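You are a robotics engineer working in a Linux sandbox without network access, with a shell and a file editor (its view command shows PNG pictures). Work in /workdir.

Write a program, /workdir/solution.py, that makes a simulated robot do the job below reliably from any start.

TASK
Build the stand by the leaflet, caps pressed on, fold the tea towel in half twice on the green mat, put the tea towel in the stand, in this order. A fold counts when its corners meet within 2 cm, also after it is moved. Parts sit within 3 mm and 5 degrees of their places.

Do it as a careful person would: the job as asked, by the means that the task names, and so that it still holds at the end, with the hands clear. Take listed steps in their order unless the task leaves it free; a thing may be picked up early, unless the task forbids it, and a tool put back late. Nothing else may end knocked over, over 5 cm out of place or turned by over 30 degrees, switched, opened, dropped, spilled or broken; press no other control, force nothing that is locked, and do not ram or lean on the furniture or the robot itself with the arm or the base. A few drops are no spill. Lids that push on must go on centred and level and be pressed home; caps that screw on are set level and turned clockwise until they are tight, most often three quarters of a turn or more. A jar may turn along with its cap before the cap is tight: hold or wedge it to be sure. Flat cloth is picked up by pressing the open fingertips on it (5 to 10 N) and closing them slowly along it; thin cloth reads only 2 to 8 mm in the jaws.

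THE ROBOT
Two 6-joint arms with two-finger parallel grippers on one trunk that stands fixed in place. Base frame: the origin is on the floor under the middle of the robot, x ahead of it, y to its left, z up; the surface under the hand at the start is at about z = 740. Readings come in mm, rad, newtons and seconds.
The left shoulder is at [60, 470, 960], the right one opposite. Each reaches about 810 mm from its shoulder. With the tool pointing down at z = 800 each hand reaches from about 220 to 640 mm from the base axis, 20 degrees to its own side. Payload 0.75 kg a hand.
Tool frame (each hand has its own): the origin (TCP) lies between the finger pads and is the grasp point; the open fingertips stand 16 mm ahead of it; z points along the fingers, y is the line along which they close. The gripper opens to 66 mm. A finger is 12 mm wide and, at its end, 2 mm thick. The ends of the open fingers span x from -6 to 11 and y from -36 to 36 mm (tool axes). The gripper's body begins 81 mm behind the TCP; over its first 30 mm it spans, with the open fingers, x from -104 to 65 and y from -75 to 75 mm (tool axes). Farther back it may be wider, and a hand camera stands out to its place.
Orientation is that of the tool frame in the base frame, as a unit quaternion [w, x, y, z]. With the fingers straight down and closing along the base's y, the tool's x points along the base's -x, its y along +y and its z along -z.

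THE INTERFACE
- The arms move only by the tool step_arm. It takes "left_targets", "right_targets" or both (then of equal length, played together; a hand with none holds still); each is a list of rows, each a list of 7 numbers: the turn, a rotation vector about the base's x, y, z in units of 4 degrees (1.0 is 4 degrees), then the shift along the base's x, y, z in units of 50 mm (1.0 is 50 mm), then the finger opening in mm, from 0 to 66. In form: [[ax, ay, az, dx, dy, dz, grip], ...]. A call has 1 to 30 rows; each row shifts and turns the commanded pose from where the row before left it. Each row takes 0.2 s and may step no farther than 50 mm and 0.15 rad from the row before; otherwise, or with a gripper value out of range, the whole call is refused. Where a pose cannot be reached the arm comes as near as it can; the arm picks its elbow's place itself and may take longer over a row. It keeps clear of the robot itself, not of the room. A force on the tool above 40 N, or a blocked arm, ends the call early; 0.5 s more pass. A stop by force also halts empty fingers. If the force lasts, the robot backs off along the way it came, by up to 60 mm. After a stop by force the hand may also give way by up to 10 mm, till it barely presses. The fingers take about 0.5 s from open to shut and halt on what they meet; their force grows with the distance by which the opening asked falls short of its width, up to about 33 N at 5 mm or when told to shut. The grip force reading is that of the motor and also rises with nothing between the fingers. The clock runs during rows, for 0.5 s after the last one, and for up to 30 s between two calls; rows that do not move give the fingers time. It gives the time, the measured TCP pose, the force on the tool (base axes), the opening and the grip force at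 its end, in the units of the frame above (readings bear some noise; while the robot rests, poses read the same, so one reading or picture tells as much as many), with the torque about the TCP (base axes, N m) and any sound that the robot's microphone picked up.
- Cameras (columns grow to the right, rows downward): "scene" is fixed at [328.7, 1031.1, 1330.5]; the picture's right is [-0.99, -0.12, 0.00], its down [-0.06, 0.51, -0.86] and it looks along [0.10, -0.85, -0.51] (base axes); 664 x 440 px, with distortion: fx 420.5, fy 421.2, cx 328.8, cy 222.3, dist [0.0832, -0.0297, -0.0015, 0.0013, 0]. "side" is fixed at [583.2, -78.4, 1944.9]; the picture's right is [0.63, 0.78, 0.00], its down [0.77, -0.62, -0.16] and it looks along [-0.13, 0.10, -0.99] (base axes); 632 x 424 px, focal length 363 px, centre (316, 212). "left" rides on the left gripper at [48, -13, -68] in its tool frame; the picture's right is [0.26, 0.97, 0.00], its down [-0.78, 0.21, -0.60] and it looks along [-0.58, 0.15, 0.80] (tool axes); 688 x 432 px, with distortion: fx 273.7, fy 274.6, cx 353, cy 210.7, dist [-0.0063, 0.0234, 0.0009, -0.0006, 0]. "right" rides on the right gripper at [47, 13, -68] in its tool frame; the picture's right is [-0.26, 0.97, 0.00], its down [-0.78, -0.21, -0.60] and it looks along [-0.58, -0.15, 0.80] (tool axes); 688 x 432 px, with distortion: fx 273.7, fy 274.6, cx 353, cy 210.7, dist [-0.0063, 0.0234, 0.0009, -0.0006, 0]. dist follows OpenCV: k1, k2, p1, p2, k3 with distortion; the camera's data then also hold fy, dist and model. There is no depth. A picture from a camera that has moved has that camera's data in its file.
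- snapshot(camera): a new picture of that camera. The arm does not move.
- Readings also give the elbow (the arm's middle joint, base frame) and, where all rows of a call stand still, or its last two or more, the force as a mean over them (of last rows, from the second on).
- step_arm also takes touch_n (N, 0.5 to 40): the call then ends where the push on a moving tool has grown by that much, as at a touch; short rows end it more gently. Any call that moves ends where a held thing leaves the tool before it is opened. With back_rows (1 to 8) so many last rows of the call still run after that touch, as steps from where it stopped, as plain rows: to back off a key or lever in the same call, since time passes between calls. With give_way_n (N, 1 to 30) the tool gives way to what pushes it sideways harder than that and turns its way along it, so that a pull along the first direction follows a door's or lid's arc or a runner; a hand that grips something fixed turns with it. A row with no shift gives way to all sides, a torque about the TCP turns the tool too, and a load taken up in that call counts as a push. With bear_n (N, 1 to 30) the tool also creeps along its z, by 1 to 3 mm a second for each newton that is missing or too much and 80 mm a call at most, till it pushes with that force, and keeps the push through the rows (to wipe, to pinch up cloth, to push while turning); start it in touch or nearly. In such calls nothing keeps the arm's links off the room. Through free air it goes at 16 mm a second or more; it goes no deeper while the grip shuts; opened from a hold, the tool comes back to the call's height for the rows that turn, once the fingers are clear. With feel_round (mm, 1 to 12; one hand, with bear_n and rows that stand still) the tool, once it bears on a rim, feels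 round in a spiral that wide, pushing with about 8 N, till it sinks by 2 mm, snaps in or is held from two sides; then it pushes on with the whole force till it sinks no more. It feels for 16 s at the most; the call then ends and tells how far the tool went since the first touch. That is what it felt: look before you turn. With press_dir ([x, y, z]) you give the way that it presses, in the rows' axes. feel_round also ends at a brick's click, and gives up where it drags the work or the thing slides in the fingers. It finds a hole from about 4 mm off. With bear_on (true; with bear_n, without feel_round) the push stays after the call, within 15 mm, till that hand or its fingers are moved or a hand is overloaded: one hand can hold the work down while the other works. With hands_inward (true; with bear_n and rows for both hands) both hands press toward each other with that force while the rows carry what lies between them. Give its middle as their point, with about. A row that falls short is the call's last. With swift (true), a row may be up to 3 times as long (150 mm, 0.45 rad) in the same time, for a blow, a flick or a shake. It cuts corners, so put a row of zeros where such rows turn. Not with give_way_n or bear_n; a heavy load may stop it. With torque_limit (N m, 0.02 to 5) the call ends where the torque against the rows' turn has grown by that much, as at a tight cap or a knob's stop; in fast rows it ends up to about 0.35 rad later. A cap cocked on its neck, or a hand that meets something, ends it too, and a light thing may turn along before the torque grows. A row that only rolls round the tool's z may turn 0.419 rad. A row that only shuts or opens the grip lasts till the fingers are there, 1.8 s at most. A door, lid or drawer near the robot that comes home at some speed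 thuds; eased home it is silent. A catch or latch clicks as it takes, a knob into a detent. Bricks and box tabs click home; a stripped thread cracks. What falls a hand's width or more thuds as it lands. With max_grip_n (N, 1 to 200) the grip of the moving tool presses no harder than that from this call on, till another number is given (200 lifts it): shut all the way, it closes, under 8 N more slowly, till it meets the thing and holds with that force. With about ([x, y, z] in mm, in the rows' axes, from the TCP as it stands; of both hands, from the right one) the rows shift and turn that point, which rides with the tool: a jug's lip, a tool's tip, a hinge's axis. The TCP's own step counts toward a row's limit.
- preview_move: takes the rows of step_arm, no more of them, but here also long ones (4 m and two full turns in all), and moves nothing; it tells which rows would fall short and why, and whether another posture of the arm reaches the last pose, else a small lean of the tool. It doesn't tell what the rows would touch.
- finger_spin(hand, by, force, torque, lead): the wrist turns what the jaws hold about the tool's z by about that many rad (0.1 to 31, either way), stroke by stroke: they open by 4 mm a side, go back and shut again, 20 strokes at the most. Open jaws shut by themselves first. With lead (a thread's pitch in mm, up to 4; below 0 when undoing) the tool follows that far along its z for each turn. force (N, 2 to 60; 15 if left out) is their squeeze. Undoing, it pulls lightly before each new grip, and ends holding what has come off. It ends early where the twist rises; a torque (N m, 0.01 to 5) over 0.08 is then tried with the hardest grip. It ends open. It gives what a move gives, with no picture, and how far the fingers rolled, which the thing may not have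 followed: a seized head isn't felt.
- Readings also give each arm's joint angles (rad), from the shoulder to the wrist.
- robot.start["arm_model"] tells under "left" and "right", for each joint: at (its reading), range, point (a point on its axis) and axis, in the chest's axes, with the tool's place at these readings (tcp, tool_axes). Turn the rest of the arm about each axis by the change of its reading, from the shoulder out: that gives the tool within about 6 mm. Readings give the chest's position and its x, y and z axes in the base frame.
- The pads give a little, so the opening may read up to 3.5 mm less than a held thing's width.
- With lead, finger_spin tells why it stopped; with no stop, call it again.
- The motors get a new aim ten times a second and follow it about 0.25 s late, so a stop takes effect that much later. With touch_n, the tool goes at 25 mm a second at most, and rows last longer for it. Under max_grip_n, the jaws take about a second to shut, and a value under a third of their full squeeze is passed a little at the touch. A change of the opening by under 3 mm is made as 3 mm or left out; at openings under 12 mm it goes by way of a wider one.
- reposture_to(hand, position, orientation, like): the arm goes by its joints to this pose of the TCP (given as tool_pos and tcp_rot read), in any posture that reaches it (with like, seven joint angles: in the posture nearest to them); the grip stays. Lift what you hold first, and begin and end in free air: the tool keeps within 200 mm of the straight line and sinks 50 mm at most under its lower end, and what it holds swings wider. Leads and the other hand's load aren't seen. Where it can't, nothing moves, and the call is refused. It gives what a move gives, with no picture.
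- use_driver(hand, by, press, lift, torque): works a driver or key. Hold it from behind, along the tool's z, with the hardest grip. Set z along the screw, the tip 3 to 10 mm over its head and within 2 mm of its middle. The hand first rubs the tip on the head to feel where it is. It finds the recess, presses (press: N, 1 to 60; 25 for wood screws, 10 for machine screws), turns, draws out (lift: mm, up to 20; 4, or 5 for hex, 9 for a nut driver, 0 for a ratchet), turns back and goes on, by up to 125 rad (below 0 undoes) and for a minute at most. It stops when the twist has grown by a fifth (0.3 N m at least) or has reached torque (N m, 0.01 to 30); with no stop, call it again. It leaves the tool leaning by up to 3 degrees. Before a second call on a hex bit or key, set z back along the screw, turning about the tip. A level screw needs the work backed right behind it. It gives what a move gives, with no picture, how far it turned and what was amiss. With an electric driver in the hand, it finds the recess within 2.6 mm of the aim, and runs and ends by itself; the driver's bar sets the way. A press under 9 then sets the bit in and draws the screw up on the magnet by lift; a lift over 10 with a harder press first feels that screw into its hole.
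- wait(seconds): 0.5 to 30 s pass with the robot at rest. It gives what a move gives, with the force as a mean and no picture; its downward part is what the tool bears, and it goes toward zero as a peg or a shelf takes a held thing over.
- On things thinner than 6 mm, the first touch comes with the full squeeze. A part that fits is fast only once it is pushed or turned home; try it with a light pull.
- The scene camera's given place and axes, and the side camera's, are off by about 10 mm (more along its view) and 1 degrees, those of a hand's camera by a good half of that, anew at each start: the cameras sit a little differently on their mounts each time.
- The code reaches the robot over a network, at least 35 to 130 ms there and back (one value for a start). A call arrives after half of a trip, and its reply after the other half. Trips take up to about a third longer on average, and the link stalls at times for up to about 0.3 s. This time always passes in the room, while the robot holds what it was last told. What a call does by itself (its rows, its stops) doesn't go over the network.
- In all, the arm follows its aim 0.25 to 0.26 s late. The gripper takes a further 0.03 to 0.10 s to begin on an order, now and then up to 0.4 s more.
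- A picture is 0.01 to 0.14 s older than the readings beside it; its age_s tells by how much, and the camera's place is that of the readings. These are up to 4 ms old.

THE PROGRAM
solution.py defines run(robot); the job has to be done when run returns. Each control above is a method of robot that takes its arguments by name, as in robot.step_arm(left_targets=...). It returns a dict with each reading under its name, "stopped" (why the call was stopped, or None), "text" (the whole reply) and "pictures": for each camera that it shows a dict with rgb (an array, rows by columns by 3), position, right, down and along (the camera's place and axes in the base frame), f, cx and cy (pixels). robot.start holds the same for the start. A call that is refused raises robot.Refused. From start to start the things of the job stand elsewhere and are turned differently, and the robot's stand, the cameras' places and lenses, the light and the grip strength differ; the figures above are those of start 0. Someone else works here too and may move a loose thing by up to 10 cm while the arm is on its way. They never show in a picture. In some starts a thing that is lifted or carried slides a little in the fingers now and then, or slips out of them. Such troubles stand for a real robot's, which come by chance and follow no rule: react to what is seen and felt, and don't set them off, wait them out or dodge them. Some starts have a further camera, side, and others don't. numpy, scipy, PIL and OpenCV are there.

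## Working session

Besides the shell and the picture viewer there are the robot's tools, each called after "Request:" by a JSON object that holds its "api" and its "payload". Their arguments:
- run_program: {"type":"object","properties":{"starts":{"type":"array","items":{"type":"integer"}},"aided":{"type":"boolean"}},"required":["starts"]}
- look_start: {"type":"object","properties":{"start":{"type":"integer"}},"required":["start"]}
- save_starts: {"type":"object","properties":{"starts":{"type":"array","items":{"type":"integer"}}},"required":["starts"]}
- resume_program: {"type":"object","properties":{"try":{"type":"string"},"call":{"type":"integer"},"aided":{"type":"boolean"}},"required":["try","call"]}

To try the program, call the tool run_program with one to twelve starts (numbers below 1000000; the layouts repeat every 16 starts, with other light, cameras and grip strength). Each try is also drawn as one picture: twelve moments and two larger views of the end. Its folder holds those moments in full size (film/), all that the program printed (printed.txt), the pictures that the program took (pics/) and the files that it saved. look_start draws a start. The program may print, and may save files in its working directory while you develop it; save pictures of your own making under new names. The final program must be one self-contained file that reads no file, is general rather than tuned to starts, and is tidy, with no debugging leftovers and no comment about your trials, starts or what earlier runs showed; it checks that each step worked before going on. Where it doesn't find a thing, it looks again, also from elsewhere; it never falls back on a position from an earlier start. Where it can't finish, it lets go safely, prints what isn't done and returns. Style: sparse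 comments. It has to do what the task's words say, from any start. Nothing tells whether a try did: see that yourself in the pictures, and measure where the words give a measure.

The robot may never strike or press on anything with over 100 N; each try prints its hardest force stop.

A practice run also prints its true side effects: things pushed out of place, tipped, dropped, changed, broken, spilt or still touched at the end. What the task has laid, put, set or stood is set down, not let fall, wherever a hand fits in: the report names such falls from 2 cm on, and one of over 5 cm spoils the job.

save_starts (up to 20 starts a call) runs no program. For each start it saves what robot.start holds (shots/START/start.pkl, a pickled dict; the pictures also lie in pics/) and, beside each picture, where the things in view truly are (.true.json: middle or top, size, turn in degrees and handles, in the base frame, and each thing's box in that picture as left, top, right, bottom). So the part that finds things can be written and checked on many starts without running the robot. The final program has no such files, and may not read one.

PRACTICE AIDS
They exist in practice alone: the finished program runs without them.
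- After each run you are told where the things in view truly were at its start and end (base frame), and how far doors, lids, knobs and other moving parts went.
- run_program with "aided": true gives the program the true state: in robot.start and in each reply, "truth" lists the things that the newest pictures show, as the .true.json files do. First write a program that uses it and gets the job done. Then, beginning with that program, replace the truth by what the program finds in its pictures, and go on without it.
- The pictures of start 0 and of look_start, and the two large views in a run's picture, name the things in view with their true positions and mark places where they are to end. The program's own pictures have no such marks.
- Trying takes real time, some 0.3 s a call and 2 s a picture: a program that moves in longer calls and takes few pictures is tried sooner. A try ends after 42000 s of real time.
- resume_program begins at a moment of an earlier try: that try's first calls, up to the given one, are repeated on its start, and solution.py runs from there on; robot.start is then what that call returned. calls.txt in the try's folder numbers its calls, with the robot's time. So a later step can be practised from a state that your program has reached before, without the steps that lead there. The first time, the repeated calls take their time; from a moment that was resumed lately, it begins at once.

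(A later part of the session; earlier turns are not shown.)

View /workdir/view/a.png

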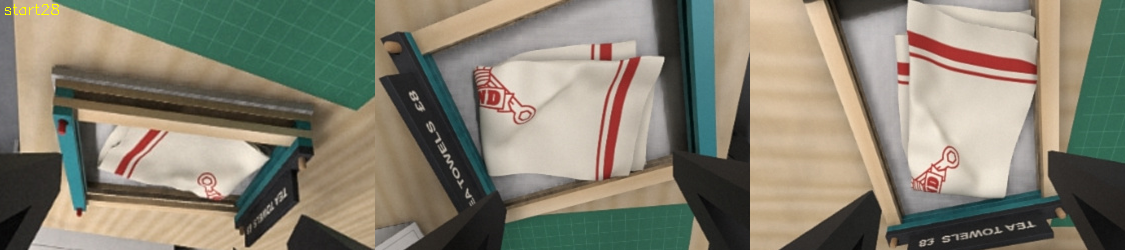

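```bash
cd /workdir/dev && sed -n 120,215p ../src/c_shot.py; python3 - <<'EOF'
from lib import *
S=[s for s in shots('108_start28') if s.tag=='stowed']
S+=[[s for s in shots(r) if s.tag=='stand'][-1] for r in ('079_start25','079_start22')]
ims=[]
for s in S:
    r,g,b=np.moveaxis(cv2.GaussianBlur(s.smooth,(0,0),1)*s.arm.tint+1,-1,0); w=np.log(r/b)
    im=PAL[s.colours].copy(); im[np.isin(s.colours,(PALE,DARK))&(w<0.07)]=(120,120,255)
    ims+=[s.rgb[0:250,165:540],im[0:250,165:540]]
    print(np.histogram(w[:200,200:500][s.colours[:200,200:500]==PALE],np.arange(-0.1,0.26,0.03))[0])
grid(ims,cols=4,scale=0.8)
EOF
```

```text
    def cells(self, points):
        return (np.asarray(points, float)[..., :2] - self.low) / self.cell


# ---------------------------------------------------------------- self-calibration

CLOTH = TABLE + 1.0
ERROR_SPREAD = np.array([2, 1, 1, 4, 3, 3, 5, 5, 5, 0.5, 0.5, 0.5, 0.03, 0.05, 0.3, 0.3])


def calibration_poses(arm, centre):
    """Views of centre that differ in every joint."""
    poses = []
    for heading, pitch, roll, distance, slant in (
            (0, 0, 0, 250, 18), (-55, 10, 20, 230, 25), (-100, -5, 0, 250, 10), (-20, 30, -25, 190, 10),
            (0, -18, 10, 170, 35), (55, 10, -15, 220, 20), (100, 0, 22, 240, 20), (20, 30, 25, 290, 10),
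            (0, 15, 0, 330, 40)):
        axes = tool_pose(centre, arm.natural_heading(centre) + arm.side * rad(heading), rad(pitch), arm.side * rad(roll))
        sight = axes[:3, :3] @ ry(-rad(slant)) @ UP
        pose = shifted(axes, -distance * sight - axes[:3, :3] @ arm.mount[:3, 3])
        pose[2, 3] = max(pose[2, 3], TABLE + 115)
        for _ in range(40):
            if arm.margin(pose) > 0.15:
                poses.append(pose)
                break
            pose = shifted(pose, -10 * toward(arm.natural_heading(pose[:3, 3])))
    return poses


def shared_points(shots, centre):
    """Rays of the spots on the cloth's level that two pictures share: (picture, picture, ray, ray)."""
    chart = Chart(centre[:2] - [230, 290], centre[:2] + [230, 290], 0.8)
    sift, found = cv2.SIFT_create(900, contrastThreshold=0.02), []
    for shot in shots:
        pixels = chart.pixels(shot, CLOTH)
        grey = cv2.cvtColor(shot.rgb, cv2.COLOR_RGB2GRAY)
        bright = cv2.erode((cv2.blur(grey, (5, 5)) > 0.3 * np.percentile(grey, 90)).astype(np.uint8), np.ones((9, 9)))
        mask = cv2.erode(lookup(bright, pixels, cv2.INTER_NEAREST), np.ones((9, 9)))
        keys, marks = sift.detectAndCompute(lookup(grey, pixels, cv2.INTER_CUBIC), mask)
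        spots = chart.place(np.reshape([key.pt for key in keys], (-1, 2)))
        local = apply(inverse(shot.camera), np.c_[spots, np.full(len(spots), CLOTH)])
        found.append((spots, marks, local / local[:, 2:]))
    pairs, chance = [], np.random.default_rng(0)
    for i, j in itertools.combinations(range(len(shots)), 2):
        if min(len(found[i][0]), len(found[j][0])) < 15:
            continue
        near = cv2.BFMatcher().knnMatch(found[i][1], found[j][1], k=2)
        near = np.array([(m.queryIdx, m.trainIdx) for m, n in near if m.distance < 0.75 * n.distance])
        if len(near) < 15:
            continue
        _, good = cv2.findHomography(found[i][0][near[:, 0]], found[j][0][near[:, 1]], cv2.RANSAC, 1.5)
        if good is not None and good.sum() >= 15:
            pairs += [(i, j, found[i][2][a], found[j][2][b]) for a, b in chance.permutation(near[good[:, 0] > 0])[:40]]
    return pairs


def balance(arm, shots, centre):
    """Takes the towel's cream as the measure of the camera's colour cast."""
    chart = Chart(centre[:2] - 100, centre[:2] + 100, 4.0)
    spots = np.concatenate([lookup(shot.smooth * shot.clear[..., None], chart.pixels(shot, CLOTH)).reshape(-1, 3)
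                            for shot in shots if shot.arm is arm])
    spots = spots[(spots[:, 1] > 100) & (spots.max(1) < 245) & (spots[:, 0] > 0.85 * spots[:, 1])]
    if len(spots) > 500:
        arm.tint = (CREAM / np.median(spots / spots[:, 1:2], axis=0)).astype(np.float32)


def calibrate(arms, shots, centre):
    """Fits joint offsets and camera mounts so that all pictures agree; returns the misfit in pixels."""
    pairs = shared_points(shots, centre)
    if len(pairs) < 400:
        return np.inf
    first, second, out, back = (np.array(column) for column in zip(*pairs))

    def misfit(x):
        errors = dict(zip(arms, x.reshape(len(arms), -1)))
        cameras = np.array([shot.arm.true_camera(shot.read, errors[shot.arm]) for shot in shots])
        rays = np.einsum('nij,nj->ni', cameras[first, :3, :3], out)
        spots = cameras[first, :3, 3] + rays * (CLOTH - cameras[first, 2, 3:]) / rays[:, 2:]
        seen = np.einsum('nji,nj->ni', cameras[second, :3, :3], spots - cameras[second, :3, 3])
        return (shots[0].lens[0, 0] * (seen[:, :2] / seen[:, 2:] - back[:, :2])).ravel()

    x, spread = np.zeros(16 * len(arms)), np.tile(ERROR_SPREAD, len(arms))
    for scale in (20.0, 3.0, 1.0, 0.7):
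        weight = 0.15 / np.hypot(1, misfit(x) / scale)
        x = least_squares(lambda x: np.r_[weight * misfit(x), x / spread], x, max_nfev=8).x
    for arm, errors in zip(arms, x.reshape(len(arms), -1)):
        arm.errors = errors
        arm.goal = arm.pose
        say('cal', arm.name, errors)  #dev
    for shot in shots:
        shot.locate()
    for arm in arms:
        balance(arm, shots, centre)
    say('cal pairs', len(pairs), 'misfit', float(np.median(np.abs(misfit(x)))), np.bincount(np.r_[first, second]))  #dev
    return np.median(np.abs(misfit(x)))
[    7    31    45    80  2127  7529  1258  2606 13114  1375   526]
[    1     6    17    21   630  6312  1292  1801 14613  1899   626]
[    2    47    64   102  1353 18560  2281   334   219   195   167]
[    9    42    58   135  4753 15194  1036   782   391   267   244]
```

View /workdir/view/a.png

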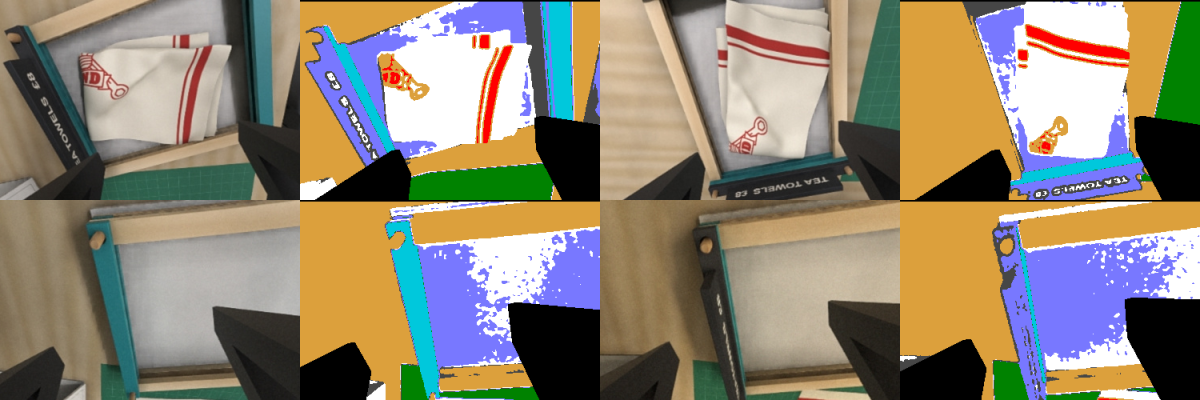

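```bash
cd /workdir && python3 - <<'EOF'
exec(open('dev/ed.py').read())
sub('src/e_find.py', ("class ClothView:", '''def find_towel_in(stand, shots):
    """The folded towel on the stand's floor, which is greyer than it, and how well it fits."""
    chart, merits = Chart(stand[:2, 3] - 210, stand[:2, 3] + 210, 2.0), 0
    for shot in shots:
        red, _, blue = np.moveaxis(cv2.GaussianBlur(shot.smooth, (0, 0), 1) * shot.arm.tint, -1, 0)
        cloth = (shot.colours == RED) | (shot.colours == PALE) & (red > 1.115 * blue)
        merits += lookup((2.0 * cloth - 1) * shot.clear, chart.pixels(shot, BASE + 6))
    pose, share = best_rectangle(chart, np.clip(merits, -1, 1), *FOLDED, 20, 2.0)
    return raised(pose if pose[:3, 0] @ stand[:3, 1] > 0 else pose @ HALF_TURN, BASE + 1), share


class ClothView:'''))
sub('src/h_towel.py',
 ("""        self.move_together({arm: poses[1:]}, speed=60, push=push)
        arm.goal = arm.pose
""", """        self.move_together({arm: poses[1:]}, speed=60, push=push)
        for _ in range(2):
            short = at_height((poses[-1] - arm.pose)[:3, 3], 0)
            say('   steer', short)  #dev
            if 3 < norm(short) < 25:
                self.move_together({arm: [shifted(arm.goal, 0.8 * short)]}, speed=30, push=push)
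        arm.goal = arm.pose
"""),
 ("""        peek(self, 'stowed'); self.watcher = None; self.rest(self.left)  #dev
        self.look(arm, self.stand[:3, 3], ahead + 1.3, 330, 14, 8, 'stowed')  #dev
        self.look(arm, self.stand[:3, 3], ahead - 0.2, 330, 14, 8, 'stowed')  #dev
        self.rest(arm)
""", """        peek(self, 'stowed'); self.watcher = None; self.rest(self.left)  #dev

    def tidy(self):
        \"\"\"Slides the towel in the stand until its open side is clear of the wall.\"\"\"
        arm, place = self.right, self.stand @ frame([4, -10, 1], ACROSS)
        for attempt in range(3):
            shots = [self.look(arm, self.stand[:3, 3], bearing(self.stand[:, 0]) + turn, 330, 16, 8, 'stowed') for turn in (1.3, -0.2)]
            self.folded, share = find_towel_in(self.stand, shots)
            corners = apply(inverse(self.stand) @ self.folded, [[FOLDED[0], side * FOLDED[1], 0] for side in (-1, 1)])
            say('INSIDE', (inverse(self.stand) @ self.folded)[:2, 3], float(deg(bearing((inverse(self.stand) @ self.folded)[:, 0]))), float(share), corners[:, :2].ravel()); peek(self, 'tidy')  #dev
            if share < 0.3:
                raise Trouble('the towel does not lie in the stand')
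            if (np.abs(corners[:, :2]) < [112, 69 + 8 * attempt]).all():
                self.rest(arm)
                return
            self.steer(arm, place)
        raise Trouble('the towel does not lie clear of the walls')
"""),
 ("(80, -60, 35, 1), (82, -52, 8, 1)", "(78, -72, 42, 1), (82, -56, 8, 1)"),
 ("(35, -75, 65, 0.82)", "(35, -80, 65, 0.82)"),
)
sub('src/i_run.py', ("""        return steps + [('the first fold', self.fold_lengthwise), ('the second fold', self.fold_across), ('stowing the towel', self.stow)]""",
"""        return steps + [('the first fold', self.fold_lengthwise), ('the second fold', self.fold_across),
                        ('putting the towel in the stand', self.stow), ('laying it flat there', self.tidy)]"""))
sub('dev/e52.py', ("        job.stow()\n", "        P.update({110: dict(bite=27)}.get(run_number(), {}))\n        job.stow(); job.tidy()\n"))
EOF
python3 dev/build.py dev/devtools.py dev/e52.py
```

```text
(no output)
```

Request:
{"api": "resume_program", "payload": {"try": "100_start28", "call": 834, "aided": true}}

```text
start 28: the program ran to its end; ended at 1536 s after 62 calls; force stops 0; side effects: none; picture: runs/109_start28/film.png
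truly, at the start (base frame, mm): stand middle [481.0, -457.0, 779.0], turned -79.0 degrees; long slat middle [315.0, 302.0, 745.0], turned 96.0 degrees; long slat middle [391.0, 348.0, 754.0], turned -82.0 degrees; long slat middle [434.0, 354.0, 754.0], turned -82.0 degrees; long slat middle [476.0, 360.0, 754.0], turned -82.0 degrees; short slat middle [513.0, 406.0, 754.0], turned -82.0 degrees; short slat middle [555.0, 412.0, 754.0], turned -82.0 degrees; short slat middle [597.0, 418.0, 754.0], turned -82.0 degrees; short slat middle [680.0, 393.0, 751.0], turned -69.0 degrees; price board middle [481.0, -457.0, 778.0], turned -79.0 degrees; dowel cap middle [575.0, 238.0, 758.0], turned -51.0 degrees; dowel cap middle [651.0, 239.0, 758.0], turned 46.0 degrees; tea towel middle [481.0, -37.0, 741.0], its own corners [[408.0, 201.0, 757.0], [288.0, -178.0, 741.0], [550.0, -270.0, 741.0], [668.0, 111.0, 741.0]], 100% lying open; green mat top [485.0, -70.0, 740.0], turned -90.0 degrees; stand top [481.0, -457.0, 752.0], turned -79.0 degrees; slat board middle [497.0, 363.0, 744.0], turned -82.0 degrees
truly, at the end (base frame, mm): stand middle [481.0, -458.0, 779.0], turned -79.0 degrees; long slat middle [501.0, -556.0, 757.0], turned -169.0 degrees; long slat middle [462.0, -360.0, 757.0], turned 11.0 degrees; long slat middle [500.0, -557.0, 779.0], turned 11.0 degrees; long slat middle [462.0, -360.0, 779.0], turned 11.0 degrees; short slat middle [609.0, -432.0, 768.0], turned 101.0 degrees; short slat middle [354.0, -484.0, 768.0], turned 101.0 degrees; short slat middle [608.0, -432.0, 790.0], turned 101.0 degrees; short slat middle [354.0, -484.0, 790.0], turned 101.0 degrees; price board middle [608.0, -432.0, 822.0], turned -79.0 degrees; dowel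 cap middle [575.0, 238.0, 758.0], turned -51.0 degrees; dowel cap middle [651.0, 239.0, 758.0], turned 46.0 degrees; tea towel middle [484.0, -461.0, 759.0], its own corners [[374.0, -419.0, 753.0], [392.0, -402.0, 760.0], [377.0, -412.0, 755.0], [395.0, -417.0, 755.0]], 25% lying open; green mat top [485.0, -70.0, 740.0], turned -90.0 degrees; stand top [481.0, -458.0, 752.0], turned -79.0 degrees; slat board middle [497.0, 363.0, 744.0], turned -82.0 degrees
```

Request:
{"api": "resume_program", "payload": {"try": "100_start28", "call": 834, "aided": true}}

```text
start 28: the program ran to its end; ended at 1528 s after 59 calls; force stops 0; side effects: none; picture: runs/110_start28/film.png
truly, at the start (base frame, mm): stand middle [481.0, -457.0, 779.0], turned -79.0 degrees; long slat middle [315.0, 302.0, 745.0], turned 96.0 degrees; long slat middle [391.0, 348.0, 754.0], turned -82.0 degrees; long slat middle [434.0, 354.0, 754.0], turned -82.0 degrees; long slat middle [476.0, 360.0, 754.0], turned -82.0 degrees; short slat middle [513.0, 406.0, 754.0], turned -82.0 degrees; short slat middle [555.0, 412.0, 754.0], turned -82.0 degrees; short slat middle [597.0, 418.0, 754.0], turned -82.0 degrees; short slat middle [680.0, 393.0, 751.0], turned -69.0 degrees; price board middle [481.0, -457.0, 778.0], turned -79.0 degrees; dowel cap middle [575.0, 238.0, 758.0], turned -51.0 degrees; dowel cap middle [651.0, 239.0, 758.0], turned 46.0 degrees; tea towel middle [481.0, -37.0, 741.0], its own corners [[408.0, 201.0, 757.0], [288.0, -178.0, 741.0], [550.0, -270.0, 741.0], [668.0, 111.0, 741.0]], 100% lying open; green mat top [485.0, -70.0, 740.0], turned -90.0 degrees; stand top [481.0, -457.0, 752.0], turned -79.0 degrees; slat board middle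 [497.0, 363.0, 744.0], turned -82.0 degrees
truly, at the end (base frame, mm): stand middle [481.0, -459.0, 779.0], turned -78.0 degrees; long slat middle [502.0, -557.0, 757.0], turned -168.0 degrees; long slat middle [462.0, -361.0, 757.0], turned 11.0 degrees; long slat middle [501.0, -558.0, 779.0], turned 12.0 degrees; long slat middle [462.0, -361.0, 779.0], turned 11.0 degrees; short slat middle [609.0, -433.0, 768.0], turned 101.0 degrees; short slat middle [354.0, -485.0, 768.0], turned 101.0 degrees; short slat middle [608.0, -433.0, 790.0], turned 101.0 degrees; short slat middle [354.0, -485.0, 790.0], turned 101.0 degrees; price board middle [608.0, -433.0, 822.0], turned -78.0 degrees; dowel cap middle [575.0, 238.0, 758.0], turned -51.0 degrees; dowel cap middle [651.0, 239.0, 758.0], turned 46.0 degrees; tea towel middle [484.0, -465.0, 758.0], its own corners [[367.0, -424.0, 754.0], [391.0, -413.0, 761.0], [374.0, -422.0, 756.0], [388.0, -424.0, 755.0]], 26% lying open; green mat top [485.0, -70.0, 740.0], turned -90.0 degrees; stand top [481.0, -459.0, 752.0], turned -78.0 degrees; slat board middle [497.0, 363.0, 744.0], turned -82.0 degrees
```

```bash
cd /workdir/dev && ./sm.sh "FOLDED|CLOSED|SCOOP|PEEK|steer|INSIDE" 109 110; python3 t56.py 109_start28 110_start28
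```

```text
== 109_start28
FOLDED [393. -54. 741.] -4.0 0.85 moved [-1.57 7.2 ] |  steer [ 13.94 -11.68 0. ] |  steer [ 4.42 -3.4 0. ] | steered [11,-10,2] [-17,8,-6] second [-21,4,-8] [7,-14,0] worst 23 | CLOSED [ 437.25 -300.65 741. ] 44.77 0.67 moved [ 0.53 -0.47] | SCOOP3 [ 2.7 1.1 1.1 10.9 -1.67 -1.1 -2.65] | stow [11,-10,2] [-17,7,-6] second [-20,3,-8] [8,-14,0] worst 22 | stow [22,-3,1] [-22,-9,-13] second [-28,-15,-14] [16,-9,0] worst 35 | stowed [22,-2,1] [-22,-9,-13] second [-28,-16,-14] [16,-9,0] worst 35 | INSIDE [12.83 3.89] 76.33 0.63 [126.54 48.28 -67.79 95.54] | tidy [22,-2,1] [-22,-9,-13] second [-28,-16,-14] [16,-9,0] worst 35 |  steer [ 2.89 -3.35 0. ] |  steer [ 3.19 -3.08 0. ] | INSIDE [ 5.58 -2.99] 86.33 0.67 [109.85 60.47 -89.74 73.27] | tidy [21,2,2] [-15,-10,-5] second [-18,-17,-7] [18,-5,0] worst 26 | 
== 110_start28
FOLDED [393. -54. 741.] -4.0 0.85 moved [-1.57 7.2 ] |  steer [ 12.87 -11.64 0. ] |  steer [ 5.64 -3.89 0. ] | steered [10,-10,2] [-16,8,-6] second [-20,3,-8] [6,-15,0] worst 22 | CLOSED [ 437.45 -300.85 741. ] 44.76 0.67 moved [ 0.53 -0.47] | SCOOP3 [ 2.9 -3.1 -0.3 12.9 -5.44 0.14 -1.56] | stow [13,-10,2] [-24,13,-10] second [-31,8,-11] [6,-15,1] worst 34 | stow [21,-1,1] [-18,-7,-5] second [-26,-9,-7] [13,-3,-1] worst 28 | stowed [21,0,1] [-17,-8,-5] second [-25,-10,-7] [13,-2,-1] worst 28 | INSIDE [ 16.4 -10.91] 90.34 0.76 [115.98 59.69 -84.02 58.49] | tidy [21,0,1] [-17,-8,-5] second [-25,-10,-7] [13,-2,-1] worst 28 |  steer [-0.5 1.46 0. ] |  steer [-0.5 1.46 0. ] | INSIDE [ 2.6 -8.56] 88.34 0.8 [104.58 58.52 -95.34 64.3 ] | tidy [21,0,1] [-17,-9,-5] second [-24,-11,-7] [14,-2,-1] worst 27 | 
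```

View /workdir/view/a.png

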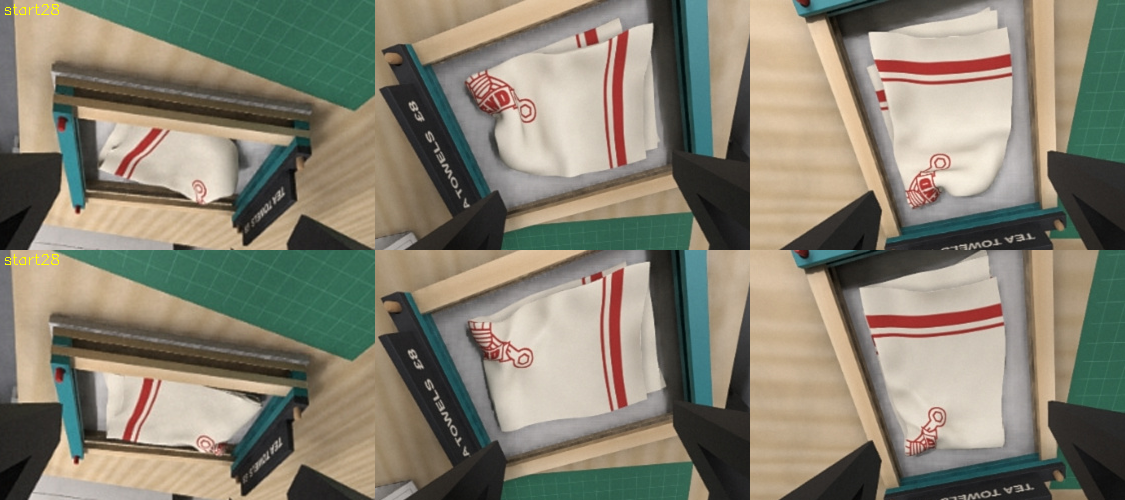

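```bash
cd /workdir && python3 dev/build.py dev/devtools.py dev/e51.py
```

```text
(no output)
```

Request:
{"api": "run_program", "payload": {"starts": [3,4,5,6,7,8,11,15], "aided": true}}

```text
start 3: the program ran to its end; ended at 403 s after 263 calls; force stops 0; side effects: none; picture: runs/111_start3/film.png
truly, at the start (base frame, mm): stand middle [405.0, -316.0, 779.0], turned -94.0 degrees; long slat middle [285.0, 445.0, 754.0], turned -90.0 degrees; long slat middle [328.0, 445.0, 754.0], turned -90.0 degrees; long slat middle [371.0, 445.0, 754.0], turned -90.0 degrees; long slat middle [413.0, 445.0, 754.0], turned -90.0 degrees; short slat middle [456.0, 485.0, 754.0], turned -90.0 degrees; short slat middle [499.0, 485.0, 754.0], turned -90.0 degrees; short slat middle [542.0, 485.0, 754.0], turned -90.0 degrees; short slat middle [621.0, 513.0, 751.0], turned -103.0 degrees; price board middle [405.0, -316.0, 778.0], turned -94.0 degrees; dowel cap middle [459.0, 288.0, 758.0], turned 162.0 degrees; dowel cap middle [674.0, 352.0, 749.0], turned -136.0 degrees; tea towel middle [377.0, 69.0, 740.0], its own corners [[295.0, 304.0, 760.0], [210.0, -77.0, 705.0], [453.0, -162.0, 741.0], [559.0, 224.0, 741.0]], 100% lying open; green mat top [435.0, 30.0, 740.0], turned -90.0 degrees; stand top [405.0, -316.0, 752.0], turned -94.0 degrees; slat board middle [435.0, 445.0, 744.0], turned -90.0 degrees
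truly, at the end (base frame, mm): stand middle [405.0, -316.0, 779.0], turned -94.0 degrees; long slat middle [285.0, 445.0, 754.0], turned -90.0 degrees; long slat middle [328.0, 445.0, 754.0], turned -90.0 degrees; long slat middle [371.0, 445.0, 754.0], turned -90.0 degrees; long slat middle [413.0, 445.0, 754.0], turned -90.0 degrees; short slat middle [456.0, 485.0, 754.0], turned -90.0 degrees; short slat middle [499.0, 485.0, 754.0], turned -90.0 degrees; short slat middle [542.0, 485.0, 754.0], turned -90.0 degrees; short slat middle [621.0, 513.0, 751.0], turned -103.0 degrees; price board middle [405.0, -316.0, 778.0], turned -94.0 degrees; dowel cap middle [459.0, 288.0, 758.0], turned 162.0 degrees; dowel cap middle [674.0, 352.0, 749.0], turned -136.0 degrees; tea towel middle [368.0, 76.0, 746.0], its own corners [[451.0, 154.0, 741.0], [434.0, 103.0, 755.0], [440.0, 145.0, 774.0], [441.0, 152.0, 744.0]], 25% lying open; green mat top [435.0, 30.0, 740.0], turned -90.0 degrees; stand top [405.0, -316.0, 752.0], turned -94.0 degrees; slat board middle [435.0, 445.0, 744.0], turned -90.0 degrees

start 4: the program ran to its end; ended at 414 s after 261 calls; force stops 0; side effects: none; picture: runs/111_start4/film.png
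truly, at the start (base frame, mm): stand middle [430.0, -313.0, 779.0], turned -94.0 degrees; long slat middle [283.0, 462.0, 754.0], turned -87.0 degrees; long slat middle [326.0, 464.0, 754.0], turned -87.0 degrees; long slat middle [368.0, 467.0, 754.0], turned -87.0 degrees; long slat middle [411.0, 469.0, 754.0], turned -87.0 degrees; short slat middle [452.0, 511.0, 754.0], turned -87.0 degrees; short slat middle [494.0, 514.0, 754.0], turned -87.0 degrees; short slat middle [537.0, 516.0, 754.0], turned -87.0 degrees; short slat middle [580.0, 518.0, 754.0], turned -87.0 degrees; price board middle [430.0, -313.0, 778.0], turned -94.0 degrees; dowel cap middle [518.0, 356.0, 758.0], turned 86.0 degrees; dowel cap middle [741.0, 383.0, 749.0], turned -113.0 degrees; tea towel middle [420.0, 69.0, 741.0], its own corners [[259.0, 263.0, 741.0], [296.0, -135.0, 741.0], [572.0, -121.0, 741.0], [535.0, 279.0, 741.0]], 100% lying open; green mat top [435.0, 30.0, 740.0], turned -90.0 degrees; stand top [430.0, -313.0, 752.0], turned -94.0 degrees; slat board middle [433.0, 470.0, 744.0], turned -87.0 degrees
truly, at the end (base frame, mm): stand middle [430.0, -313.0, 779.0], turned -94.0 degrees; long slat middle [283.0, 462.0, 754.0], turned -87.0 degrees; long slat middle [326.0, 464.0, 754.0], turned -87.0 degrees; long slat middle [368.0, 467.0, 754.0], turned -87.0 degrees; long slat middle [411.0, 469.0, 754.0], turned -87.0 degrees; short slat middle [452.0, 511.0, 754.0], turned -87.0 degrees; short slat middle [494.0, 514.0, 754.0], turned -87.0 degrees; short slat middle [537.0, 516.0, 754.0], turned -87.0 degrees; short slat middle [580.0, 518.0, 754.0], turned -87.0 degrees; price board middle [430.0, -313.0, 778.0], turned -94.0 degrees; dowel cap middle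 [518.0, 356.0, 758.0], turned 86.0 degrees; dowel cap middle [741.0, 383.0, 749.0], turned -113.0 degrees; tea towel middle [365.0, 24.0, 745.0], its own corners [[431.0, 128.0, 741.0], [430.0, 102.0, 752.0], [433.0, 121.0, 749.0], [427.0, 119.0, 744.0]], 26% lying open; green mat top [435.0, 30.0, 740.0], turned -90.0 degrees; stand top [430.0, -313.0, 752.0], turned -94.0 degrees; slat board middle [433.0, 470.0, 744.0], turned -87.0 degrees

start 5: the program ran to its end; ended at 365 s after 234 calls; force stops 0; side effects: none; picture: runs/111_start5/film.png
truly, at the start (base frame, mm): stand middle [500.0, -488.0, 779.0], turned -97.0 degrees; long slat middle [338.0, 315.0, 754.0], turned -89.0 degrees; long slat middle [380.0, 316.0, 754.0], turned -89.0 degrees; long slat middle [423.0, 316.0, 754.0], turned -89.0 degrees; long slat middle [466.0, 317.0, 754.0], turned -89.0 degrees; short slat middle [508.0, 357.0, 754.0], turned -89.0 degrees; short slat middle [551.0, 358.0, 754.0], turned -89.0 degrees; short slat middle [594.0, 358.0, 754.0], turned -89.0 degrees; short slat middle [723.0, 323.0, 751.0], turned 159.0 degrees; price board middle [500.0, -488.0, 778.0], turned -97.0 degrees; dowel cap middle [534.0, 192.0, 758.0], turned -89.0 degrees; dowel cap middle [708.0, 175.0, 749.0], turned 138.0 degrees; tea towel middle [446.0, -78.0, 741.0], its own corners [[371.0, 160.0, 753.0], [257.0, -220.0, 727.0], [515.0, -311.0, 741.0], [633.0, 72.0, 741.0]], 100% lying open; green mat top [485.0, -120.0, 740.0], turned -90.0 degrees; stand top [500.0, -488.0, 752.0], turned -97.0 degrees; slat board middle [488.0, 317.0, 744.0], turned -89.0 degrees
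truly, at the end (base frame, mm): stand middle [500.0, -488.0, 779.0], turned -97.0 degrees; long slat middle [338.0, 315.0, 754.0], turned -89.0 degrees; long slat middle [380.0, 316.0, 754.0], turned -89.0 degrees; long slat middle [423.0, 316.0, 754.0], turned -89.0 degrees; long slat middle [466.0, 317.0, 754.0], turned -89.0 degrees; short slat middle [508.0, 357.0, 754.0], turned -89.0 degrees; short slat middle [551.0, 358.0, 754.0], turned -89.0 degrees; short slat middle [594.0, 358.0, 754.0], turned -89.0 degrees; short slat middle [723.0, 323.0, 751.0], turned 159.0 degrees; price board middle [500.0, -488.0, 778.0], turned -97.0 degrees; dowel cap middle [534.0, 192.0, 758.0], turned -89.0 degrees; dowel cap middle [708.0, 175.0, 749.0], turned 138.0 degrees; tea towel middle [417.0, -112.0, 745.0], its own corners [[482.0, -14.0, 741.0], [481.0, -26.0, 750.0], [483.0, -11.0, 745.0], [484.0, -22.0, 743.0]], 26% lying open; green mat top [485.0, -120.0, 740.0], turned -90.0 degrees; stand top [500.0, -488.0, 752.0], turned -97.0 degrees; slat board middle [488.0, 317.0, 744.0], turned -89.0 degrees

start 6: the program ran to its end; ended at 362 s after 233 calls; force stops 0; side effects: none; picture: runs/111_start6/film.png
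truly, at the start (base frame, mm): stand middle [431.0, -323.0, 779.0], turned -76.0 degrees; long slat middle [296.0, 456.0, 754.0], turned -89.0 degrees; long slat middle [339.0, 457.0, 754.0], turned -89.0 degrees; long slat middle [382.0, 378.0, 754.0], turned 90.0 degrees; long slat middle [424.0, 458.0, 754.0], turned -89.0 degrees; short slat middle [467.0, 499.0, 754.0], turned -89.0 degrees; short slat middle [513.0, 545.0, 754.0], turned 90.0 degrees; short slat middle [552.0, 500.0, 754.0], turned -89.0 degrees; short slat middle [674.0, 524.0, 745.0], turned 80.0 degrees; price board middle [431.0, -323.0, 778.0], turned -76.0 degrees; dowel cap middle [503.0, 283.0, 751.0], turned 13.0 degrees; dowel cap middle [606.0, 349.0, 758.0], turned -93.0 degrees; tea towel middle [361.0, 25.0, 740.0], its own corners [[247.0, 251.0, 741.0], [213.0, -147.0, 708.0], [467.0, -194.0, 741.0], [520.0, 204.0, 741.0]], 100% lying open; green mat top [435.0, 30.0, 740.0], turned -90.0 degrees; stand top [431.0, -323.0, 752.0], turned -76.0 degrees
truly, at the end (base frame, mm): stand middle [431.0, -323.0, 779.0], turned -76.0 degrees; long slat middle [296.0, 456.0, 754.0], turned -89.0 degrees; long slat middle [339.0, 457.0, 754.0], turned -89.0 degrees; long slat middle [382.0, 378.0, 754.0], turned 90.0 degrees; long slat middle [424.0, 458.0, 754.0], turned -89.0 degrees; short slat middle [467.0, 499.0, 754.0], turned -89.0 degrees; short slat middle [513.0, 545.0, 754.0], turned 90.0 degrees; short slat middle [552.0, 500.0, 754.0], turned -89.0 degrees; short slat middle [674.0, 524.0, 745.0], turned 80.0 degrees; price board middle [431.0, -323.0, 778.0], turned -76.0 degrees; dowel cap middle [503.0, 283.0, 751.0], turned 13.0 degrees; dowel cap middle [606.0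, 349.0, 758.0], turned -93.0 degrees; tea towel middle [365.0, 45.0, 746.0], its own corners [[404.0, 175.0, 741.0], [411.0, 63.0, 754.0], [402.0, 163.0, 747.0], [418.0, 137.0, 742.0]], 31% lying open; green mat top [435.0, 30.0, 740.0], turned -90.0 degrees; stand top [431.0, -323.0, 752.0], turned -76.0 degrees; slat board middle [446.0, 459.0, 744.0], turned -89.0 degrees

start 7: the program ran to its end; ended at 369 s after 244 calls; force stops 0; side effects: none; picture: runs/111_start7/film.png
truly, at the start (base frame, mm): stand middle [449.0, -460.0, 779.0], turned -70.0 degrees; long slat middle [282.0, 308.0, 754.0], turned -89.0 degrees; long slat middle [325.0, 309.0, 754.0], turned -89.0 degrees; long slat middle [368.0, 309.0, 754.0], turned -89.0 degrees; long slat middle [411.0, 310.0, 754.0], turned -89.0 degrees; short slat middle [453.0, 350.0, 754.0], turned -89.0 degrees; short slat middle [496.0, 351.0, 754.0], turned -89.0 degrees; short slat middle [539.0, 351.0, 754.0], turned -89.0 degrees; short slat middle [745.0, 324.0, 745.0], turned -96.0 degrees; price board middle [449.0, -460.0, 778.0], turned -70.0 degrees; dowel cap middle [508.0, 181.0, 758.0], turned -2.0 degrees; dowel cap middle [688.0, 157.0, 749.0], turned 123.0 degrees; tea towel middle [411.0, -118.0, 741.0], its own corners [[320.0, 117.0, 741.0], [229.0, -273.0, 741.0], [496.0, -346.0, 741.0], [588.0, 44.0, 741.0]], 100% lying open; green mat top [435.0, -120.0, 740.0], turned -90.0 degrees; stand top [449.0, -460.0, 752.0], turned -70.0 degrees; slat board middle [432.0, 310.0, 744.0], turned -89.0 degrees
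truly, at the end (base frame, mm): stand middle [449.0, -460.0, 779.0], turned -70.0 degrees; long slat middle [282.0, 308.0, 754.0], turned -89.0 degrees; long slat middle [325.0, 309.0, 754.0], turned -89.0 degrees; long slat middle [368.0, 309.0, 754.0], turned -89.0 degrees; long slat middle [411.0, 310.0, 754.0], turned -89.0 degrees; short slat middle [453.0, 350.0, 754.0], turned -89.0 degrees; short slat middle [496.0, 351.0, 754.0], turned -89.0 degrees; short slat middle [539.0, 351.0, 754.0], turned -89.0 degrees; short slat middle [745.0, 324.0, 745.0], turned -96.0 degrees; price board middle [449.0, -460.0, 778.0], turned -70.0 degrees; dowel cap middle [508.0, 181.0, 758.0], turned -2.0 degrees; dowel cap middle [688.0, 157.0, 749.0], turned 123.0 degrees; tea towel middle [364.0, -89.0, 747.0], its own corners [[402.0, 41.0, 741.0], [415.0, -70.0, 745.0], [402.0, 29.0, 748.0], [420.0, 7.0, 741.0]], 30% lying open; green mat top [435.0, -120.0, 740.0], turned -90.0 degrees; stand top [449.0, -460.0, 752.0], turned -70.0 degrees; slat board middle [432.0, 310.0, 744.0], turned -89.0 degrees

start 8: the program ran to its end; ended at 407 s after 263 calls; force stops 0; side effects: none; picture: runs/111_start8/film.png
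truly, at the start (base frame, mm): stand middle [429.0, -386.0, 779.0], turned -69.0 degrees; long slat middle [285.0, 395.0, 754.0], turned -90.0 degrees; long slat middle [328.0, 395.0, 754.0], turned -90.0 degrees; long slat middle [731.0, 380.0, 745.0], turned 57.0 degrees; long slat middle [413.0, 395.0, 754.0], turned -90.0 degrees; short slat middle [456.0, 435.0, 754.0], turned -90.0 degrees; short slat middle [500.0, 463.0, 754.0], turned -95.0 degrees; short slat middle [542.0, 435.0, 754.0], turned -90.0 degrees; short slat middle [585.0, 435.0, 754.0], turned -90.0 degrees; price board middle [429.0, -386.0, 778.0], turned -69.0 degrees; dowel cap middle [480.0, 270.0, 758.0], turned -90.0 degrees; dowel cap middle [523.0, 274.0, 758.0], turned 10.0 degrees; tea towel middle [408.0, -51.0, 741.0], its own corners [[208.0, 103.0, 737.0], [332.0, -279.0, 741.0], [599.0, -202.0, 741.0], [474.0, 179.0, 741.0]], 100% lying open; green mat top [435.0, -20.0, 740.0], turned -90.0 degrees; stand top [429.0, -386.0, 752.0], turned -69.0 degrees; slat board middle [435.0, 395.0, 744.0], turned -90.0 degrees
truly, at the end (base frame, mm): stand middle [429.0, -386.0, 779.0], turned -69.0 degrees; long slat middle [285.0, 395.0, 754.0], turned -90.0 degrees; long slat middle [328.0, 395.0, 754.0], turned -90.0 degrees; long slat middle [731.0, 380.0, 745.0], turned 57.0 degrees; long slat middle [413.0, 395.0, 754.0], turned -90.0 degrees; short slat middle [456.0, 435.0, 754.0], turned -90.0 degrees; short slat middle [500.0, 463.0, 754.0], turned -95.0 degrees; short slat middle [542.0, 435.0, 754.0], turned -90.0 degrees; short slat middle [585.0, 435.0, 754.0], turned -90.0 degrees; price board middle [429.0, -386.0, 778.0], turned -69.0 degrees; dowel cap middle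 [480.0, 270.0, 758.0], turned -90.0 degrees; dowel cap middle [523.0, 274.0, 758.0], turned 10.0 degrees; tea towel middle [351.0, -12.0, 744.0], its own corners [[416.0, 82.0, 741.0], [419.0, 82.0, 745.0], [425.0, 80.0, 744.0], [407.0, 80.0, 743.0]], 28% lying open; green mat top [435.0, -20.0, 740.0], turned -90.0 degrees; stand top [429.0, -386.0, 752.0], turned -69.0 degrees; slat board middle [435.0, 395.0, 744.0], turned -90.0 degrees

start 11: the program ran to its end; ended at 466 s after 300 calls; force stops 0; side effects: none; picture: runs/111_start11/film.png
truly, at the start (base frame, mm): stand middle [446.0, -311.0, 779.0], turned -92.0 degrees; long slat middle [307.0, 431.0, 754.0], turned -80.0 degrees; long slat middle [349.0, 439.0, 754.0], turned -80.0 degrees; long slat middle [391.0, 447.0, 754.0], turned -80.0 degrees; long slat middle [433.0, 455.0, 754.0], turned -80.0 degrees; short slat middle [468.0, 502.0, 754.0], turned -80.0 degrees; short slat middle [510.0, 510.0, 754.0], turned -80.0 degrees; short slat middle [552.0, 517.0, 754.0], turned -80.0 degrees; short slat middle [639.0, 470.0, 751.0], turned -72.0 degrees; price board middle [446.0, -311.0, 778.0], turned -92.0 degrees; dowel cap middle [578.0, 361.0, 758.0], turned 63.0 degrees; dowel cap middle [614.0, 301.0, 749.0], turned -111.0 degrees; tea towel middle [456.0, 2.0, 741.0], its own corners [[274.0, 176.0, 741.0], [357.0, -210.0, 762.0], [629.0, -169.0, 741.0], [547.0, 223.0, 741.0]], 100% lying open; green mat top [435.0, 30.0, 740.0], turned -90.0 degrees; stand top [446.0, -311.0, 752.0], turned -92.0 degrees; slat board middle [454.0, 459.0, 744.0], turned -80.0 degrees
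truly, at the end (base frame, mm): stand middle [446.0, -311.0, 779.0], turned -92.0 degrees; long slat middle [307.0, 431.0, 754.0], turned -80.0 degrees; long slat middle [349.0, 439.0, 754.0], turned -80.0 degrees; long slat middle [391.0, 447.0, 754.0], turned -80.0 degrees; long slat middle [433.0, 455.0, 754.0], turned -80.0 degrees; short slat middle [468.0, 502.0, 754.0], turned -80.0 degrees; short slat middle [510.0, 510.0, 754.0], turned -80.0 degrees; short slat middle [552.0, 517.0, 754.0], turned -80.0 degrees; short slat middle [639.0, 470.0, 751.0], turned -72.0 degrees; price board middle [424.0, -263.0, 778.0], turned -73.0 degrees; dowel cap middle [578.0, 361.0, 758.0], turned 63.0 degrees; dowel cap middle [614.0, 301.0, 749.0], turned -111.0 degrees; tea towel middle [367.0, 12.0, 745.0], its own corners [[432.0, 105.0, 741.0], [428.0, 97.0, 756.0], [431.0, 114.0, 745.0], [431.0, 103.0, 743.0]], 27% lying open; green mat top [435.0, 30.0, 740.0], turned -90.0 degrees; stand top [446.0, -311.0, 752.0], turned -92.0 degrees; slat board middle [454.0, 459.0, 744.0], turned -80.0 degrees

start 15: the program ran to its end; ended at 380 s after 243 calls; force stops 0; side effects: none; picture: runs/111_start15/film.png
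truly, at the start (base frame, mm): stand middle [499.0, -368.0, 779.0], turned -113.0 degrees; long slat middle [344.0, 441.0, 754.0], turned -88.0 degrees; long slat middle [387.0, 443.0, 754.0], turned -88.0 degrees; long slat middle [429.0, 444.0, 754.0], turned -88.0 degrees; long slat middle [472.0, 445.0, 754.0], turned -88.0 degrees; short slat middle [514.0, 486.0, 754.0], turned -88.0 degrees; short slat middle [557.0, 487.0, 754.0], turned -88.0 degrees; short slat middle [604.0, 345.0, 754.0], turned -86.0 degrees; short slat middle [642.0, 490.0, 754.0], turned -88.0 degrees; price board middle [499.0, -368.0, 778.0], turned -113.0 degrees; dowel cap middle [540.0, 296.0, 758.0], turned -163.0 degrees; dowel cap middle [734.0, 379.0, 749.0], turned -129.0 degrees; tea towel middle [481.0, -11.0, 741.0], its own corners [[366.0, 214.0, 741.0], [316.0, -185.0, 741.0], [590.0, -229.0, 741.0], [640.0, 169.0, 741.0]], 100% lying open; green mat top [485.0, 30.0, 740.0], turned -90.0 degrees; stand top [499.0, -368.0, 752.0], turned -113.0 degrees
truly, at the end (base frame, mm): stand middle [499.0, -368.0, 779.0], turned -113.0 degrees; long slat middle [344.0, 441.0, 754.0], turned -88.0 degrees; long slat middle [387.0, 443.0, 754.0], turned -88.0 degrees; long slat middle [429.0, 444.0, 754.0], turned -88.0 degrees; long slat middle [472.0, 445.0, 754.0], turned -88.0 degrees; short slat middle [514.0, 486.0, 754.0], turned -88.0 degrees; short slat middle [557.0, 487.0, 754.0], turned -88.0 degrees; short slat middle [604.0, 345.0, 754.0], turned -86.0 degrees; short slat middle [642.0, 490.0, 754.0], turned -88.0 degrees; price board middle [499.0, -368.0, 778.0], turned -113.0 degrees; dowel cap middle [540.0, 296.0, 758.0], turned -163.0 degrees; dowel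 cap middle [734.0, 379.0, 749.0], turned -129.0 degrees; tea towel middle [414.0, 5.0, 745.0], its own corners [[480.0, 104.0, 741.0], [475.0, 87.0, 751.0], [480.0, 106.0, 747.0], [474.0, 99.0, 743.0]], 26% lying open; green mat top [485.0, 30.0, 740.0], turned -90.0 degrees; stand top [499.0, -368.0, 752.0], turned -113.0 degrees; slat board middle [494.0, 446.0, 744.0], turned -88.0 degrees
```

```bash
cd /workdir/dev; ./sm.sh "^TOWEL|PEEK.*(laid1|done)|SCOOP|FOLDED" 111 | sed 's/ 741\. *\]/]/g; s/home \[[^]]*\]//g'
```

```text
== 111_start11
TOWEL [453. 0.] 10.0 0.75  | TOWEL [459. 33.] 8.0 0.7  | TOWEL [444. 33.] -2.0 0.64  | TOWEL [444. 33.] -2.0 0.64  | TOWEL [420. 39.] 10.0 0.76  | TOWEL [390. 36.] 0.0 0.63  | laid1 [-1,0,2] [11,17,0] | SCOOP 2.14 [11.8 -3.7 -8.2 22.6 0.1 -9.84 0.21] | done [-1,-2,2] [3,17,-11] second [4,8,-15] [0,-11,-2] worst 20 | FOLDED [363. 12.] 2.0 0.93 moved [0.84 5.79] | 
== 111_start15
TOWEL [480. -9.] -8.0 0.83  | TOWEL [501. 21.] -2.0 0.91  | TOWEL [501. 21.] -2.0 0.86  | TOWEL [450. 24.] 0.0 0.89  | laid1 [-6,-4,2] [10,7,2] | SCOOP 2.28 [ 13.4 -5.2 -7.8 21.5 -0.32 -10.72 -0.33] | done [-6,-5,2] [5,19,-4] second [5,17,-10] [-6,-7,-4] worst 20 | FOLDED [414. 9.] 2.0 0.9 moved [-2.08 7. ] | 
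== 111_start3
TOWEL [375. 69.] -16.0 0.72  | TOWEL [441. 45.] -4.0 0.87  | TOWEL [444. 42.] -2.0 0.86  | TOWEL [447. 42.] -2.0 0.87  | TOWEL [399. 39.] 0.0 0.85  | laid1 [-8,-4,2] [3,3,1] | SCOOP 2.2 [16.5 -5.6 -9.6 24. 0.14 -8.55 1.28] | done [-10,-2,3] [6,42,19] second [17,51,-14] [1,7,-30] worst 56 | FOLDED [363. 81.] -14.0 0.81 moved [-4.19 62.91] | 
== 111_start4
TOWEL [420. 63.] 4.0 0.89  | TOWEL [450. 45.] -2.0 0.88  | TOWEL [450. 45.] 0.0 0.87  | TOWEL [450. 45.] 0.0 0.87  | TOWEL [402. 33.] -2.0 0.89  | laid1 [-5,-5,2] [6,0,2] | SCOOP 1.89 [ 11.8 -5.4 -9.8 22. 0.3 -11.1 -0.34] | done [-4,-9,3] [3,19,-3] second [1,26,-11] [-6,-2,-5] worst 28 | FOLDED [366. 21.] -2.0 0.93 moved [-2.18 -2.82] | 
== 111_start5
TOWEL [444. -72.] -18.0 0.87  | TOWEL [498. -96.] -2.0 0.87  | TOWEL [498. -96.] -2.0 0.84  | TOWEL [450. -96.] 0.0 0.89  | laid1 [4,-8,2] [1,-3,2] | SCOOP 2.39 [ 11.8 -4. -7. 20.9 -0.83 -10.89 0.62] | done [2,-8,2] [2,15,-5] second [1,12,-9] [1,-11,-2] worst 16 | FOLDED [ 414. -105.] 2.0 0.91 moved [-4.87 8.93] | 
== 111_start6
TOWEL [363. 21.] -10.0 0.64  | TOWEL [441. 42.] 0.0 0.87  | TOWEL [444. 42.] 0.0 0.86  | TOWEL [396. 45.] 0.0 0.83  | laid1 [-7,-7,2] [4,1,2] | SCOOP 1.99 [ 13.3 -4.1 -8.6 23.1 0.68 -10.02 -0.08] | done [14,-38,1] [-9,100,-7] | FOLDED [354. 60.] 8.0 0.71 moved [-4.7 -8.03] | 
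== 111_start7
TOWEL [ 408. -120.] -14.0 0.77  | TOWEL [435. -78.] 0.0 0.86  | TOWEL [435. -78.] 0.0 0.86  | TOWEL [393. -75.] 0.0 0.89  | laid1 [4,-6,2] [6,3,1] | SCOOP 2.17 [ 13.6 -3. -7.7 22.7 -0.54 -12.66 0.22] | done [18,-34,0] [-13,99,3] | FOLDED [354. -75.] 8.0 0.74 moved [-5.45 -5.65] | 
== 111_start8
TOWEL [420. -54.] 16.0 0.8  | TOWEL [456. -18.] 2.0 0.87  | TOWEL [459. -9.] 0.0 0.88  | TOWEL [459. -9.] 0.0 0.87  | TOWEL [408. -6.] 0.0 0.88  | laid1 [-8,-3,2] [2,6,1] | SCOOP 2.29 [ 16.2 -3.7 -7.5 22.2 0.67 -10.45 0.11] | done [-9,-2,2] [6,-2,-1] second [-3,0,-4] [-18,0,-1] worst 18 | FOLDED [360. -15.] -4.0 0.88 moved [-2.2 9.94] | 
```

```bash
cd /workdir/dev && cat t28.py; ./sm.sh "^END|PEEK.*(scooped|low|opened|left|combed)|STROKE|^FAR \[" 111_start3 111_start6 111_start4 | sed 's/ 741\. *\]/]/g'; python3 t28.py low,left,done 111_start3 111_start6 111_start7 111_start4
```

```text
from lib import *
tags=sys.argv[1].split(','); ims=[];lab=[]
for r in sys.argv[2:]:
    E=records(r,'peek')
    for t in tags:
        Q=[e for e in E if e[1]==t and e[2]!='scene']
        if Q: ims.append(cv2.resize(Q[-1][3][0:190,230:480],None,fx=1.5,fy=1.5,interpolation=cv2.INTER_CUBIC))
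        else: ims.append(np.zeros((10,10,3),np.uint8))
        lab.append(r+' '+t)
grid(ims,cols=len(tags),labels=lab)

== 111_start3
END right [ 416.48 -156.82] [ 282.64 -157.16] 133.84 -89.85 0.87 | scooped [-9,-4,2] [2,-2,1] | END left [297.36 117.52] [436.36 118.73] 139.0 -269.5 0.9 | FAR [275.07 -18. 0. ] 0.36 4.6 | low [-10,-4,2] [-7,-2,19] second [30,88,-5] [27,86,-22] worst 100 | opened [-9,-4,2] [0,6,4] second [11,79,-16] [2,69,-18] worst 81 | left [-10,-4,2] [0,7,4] second [12,79,-16] [2,68,-18] worst 81 | STROKE [-0.74 0.32 -0.64] [-0.4 -1.68 -3.72] | combed [-10,-1,2] [10,19,14] second [29,62,-18] [9,42,-30] worst 71 | STROKE [-1.39 1.02 -0.86] [-0.4 -1.78 -3.72] | combed [-10,-2,3] [5,37,24] second [17,51,-12] [2,12,-33] worst 55 | STROKE [-1.06 0.34 -0.58] [-0.4 -1.78 -3.72] | combed [-10,-2,3] [6,42,19] second [17,51,-14] [1,7,-30] worst 56 | 
== 111_start6
END right [ 416.02 -142.3] [ 279.37 -144.62] 136.67 -89.03 0.88 | scooped [-7,-7,2] [5,-7,0] | END left [277.79 156.83] [404.01 177.84] 127.96 -260.55 0.73 | FAR [310.86 1.53 0. ] 8.48 10.7 | low [14,-38,1] [29,78,-14] | opened [14,-37,1] [30,89,-17] | left [14,-38,1] [29,88,-16] | STROKE [-0.97 -0.42 -1.1 ] [ 2.14 -3.28 -1.63] | combed [14,-38,1] [25,138,6] | STROKE [-2.05 -0.08 -1.25] [ 2.14 -3.28 -1.63] | combed [14,-38,1] [7,113,-12] | STROKE [-1.01 -0.09 -0.45] [ 2.14 -3.28 -1.63] | combed [14,-38,1] [-9,100,-7] | 
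== 111_start4
END right [ 421.58 -155.59] [ 287.94 -158.98] 133.69 -88.55 0.86 | scooped [-5,-7,2] [14,-5,0] | END left [295.32 121.39] [433.79 126.27] 138.55 -267.98 0.89 | FAR [280.78 -16.91 0. ] 0.57 3.2 | low [-4,-10,2] [14,0,7] second [20,76,-11] [2,66,-16] worst 79 | opened [-4,-9,3] [19,31,-12] second [16,36,-25] [-7,-4,-10] worst 47 | left [-4,-9,3] [19,31,-12] second [16,36,-25] [-7,-4,-10] worst 47 | STROKE [-0.74 -0.26 -0.86] [-2.41 0.86 -1.49] | combed [-4,-9,2] [5,22,-3] second [3,28,-14] [-6,-3,-9] worst 31 | STROKE [-0.52 0.11 -1.01] [-2.41 0.86 -1.49] | combed [-4,-9,2] [3,19,-3] second [1,25,-11] [-6,-3,-6] worst 27 | STROKE [-1.46 0.04 -0.31] [-2.41 0.87 -1.59] | combed [-4,-9,2] [3,19,-3] second [1,25,-11] [-6,-3,-6] worst 27 | 
```

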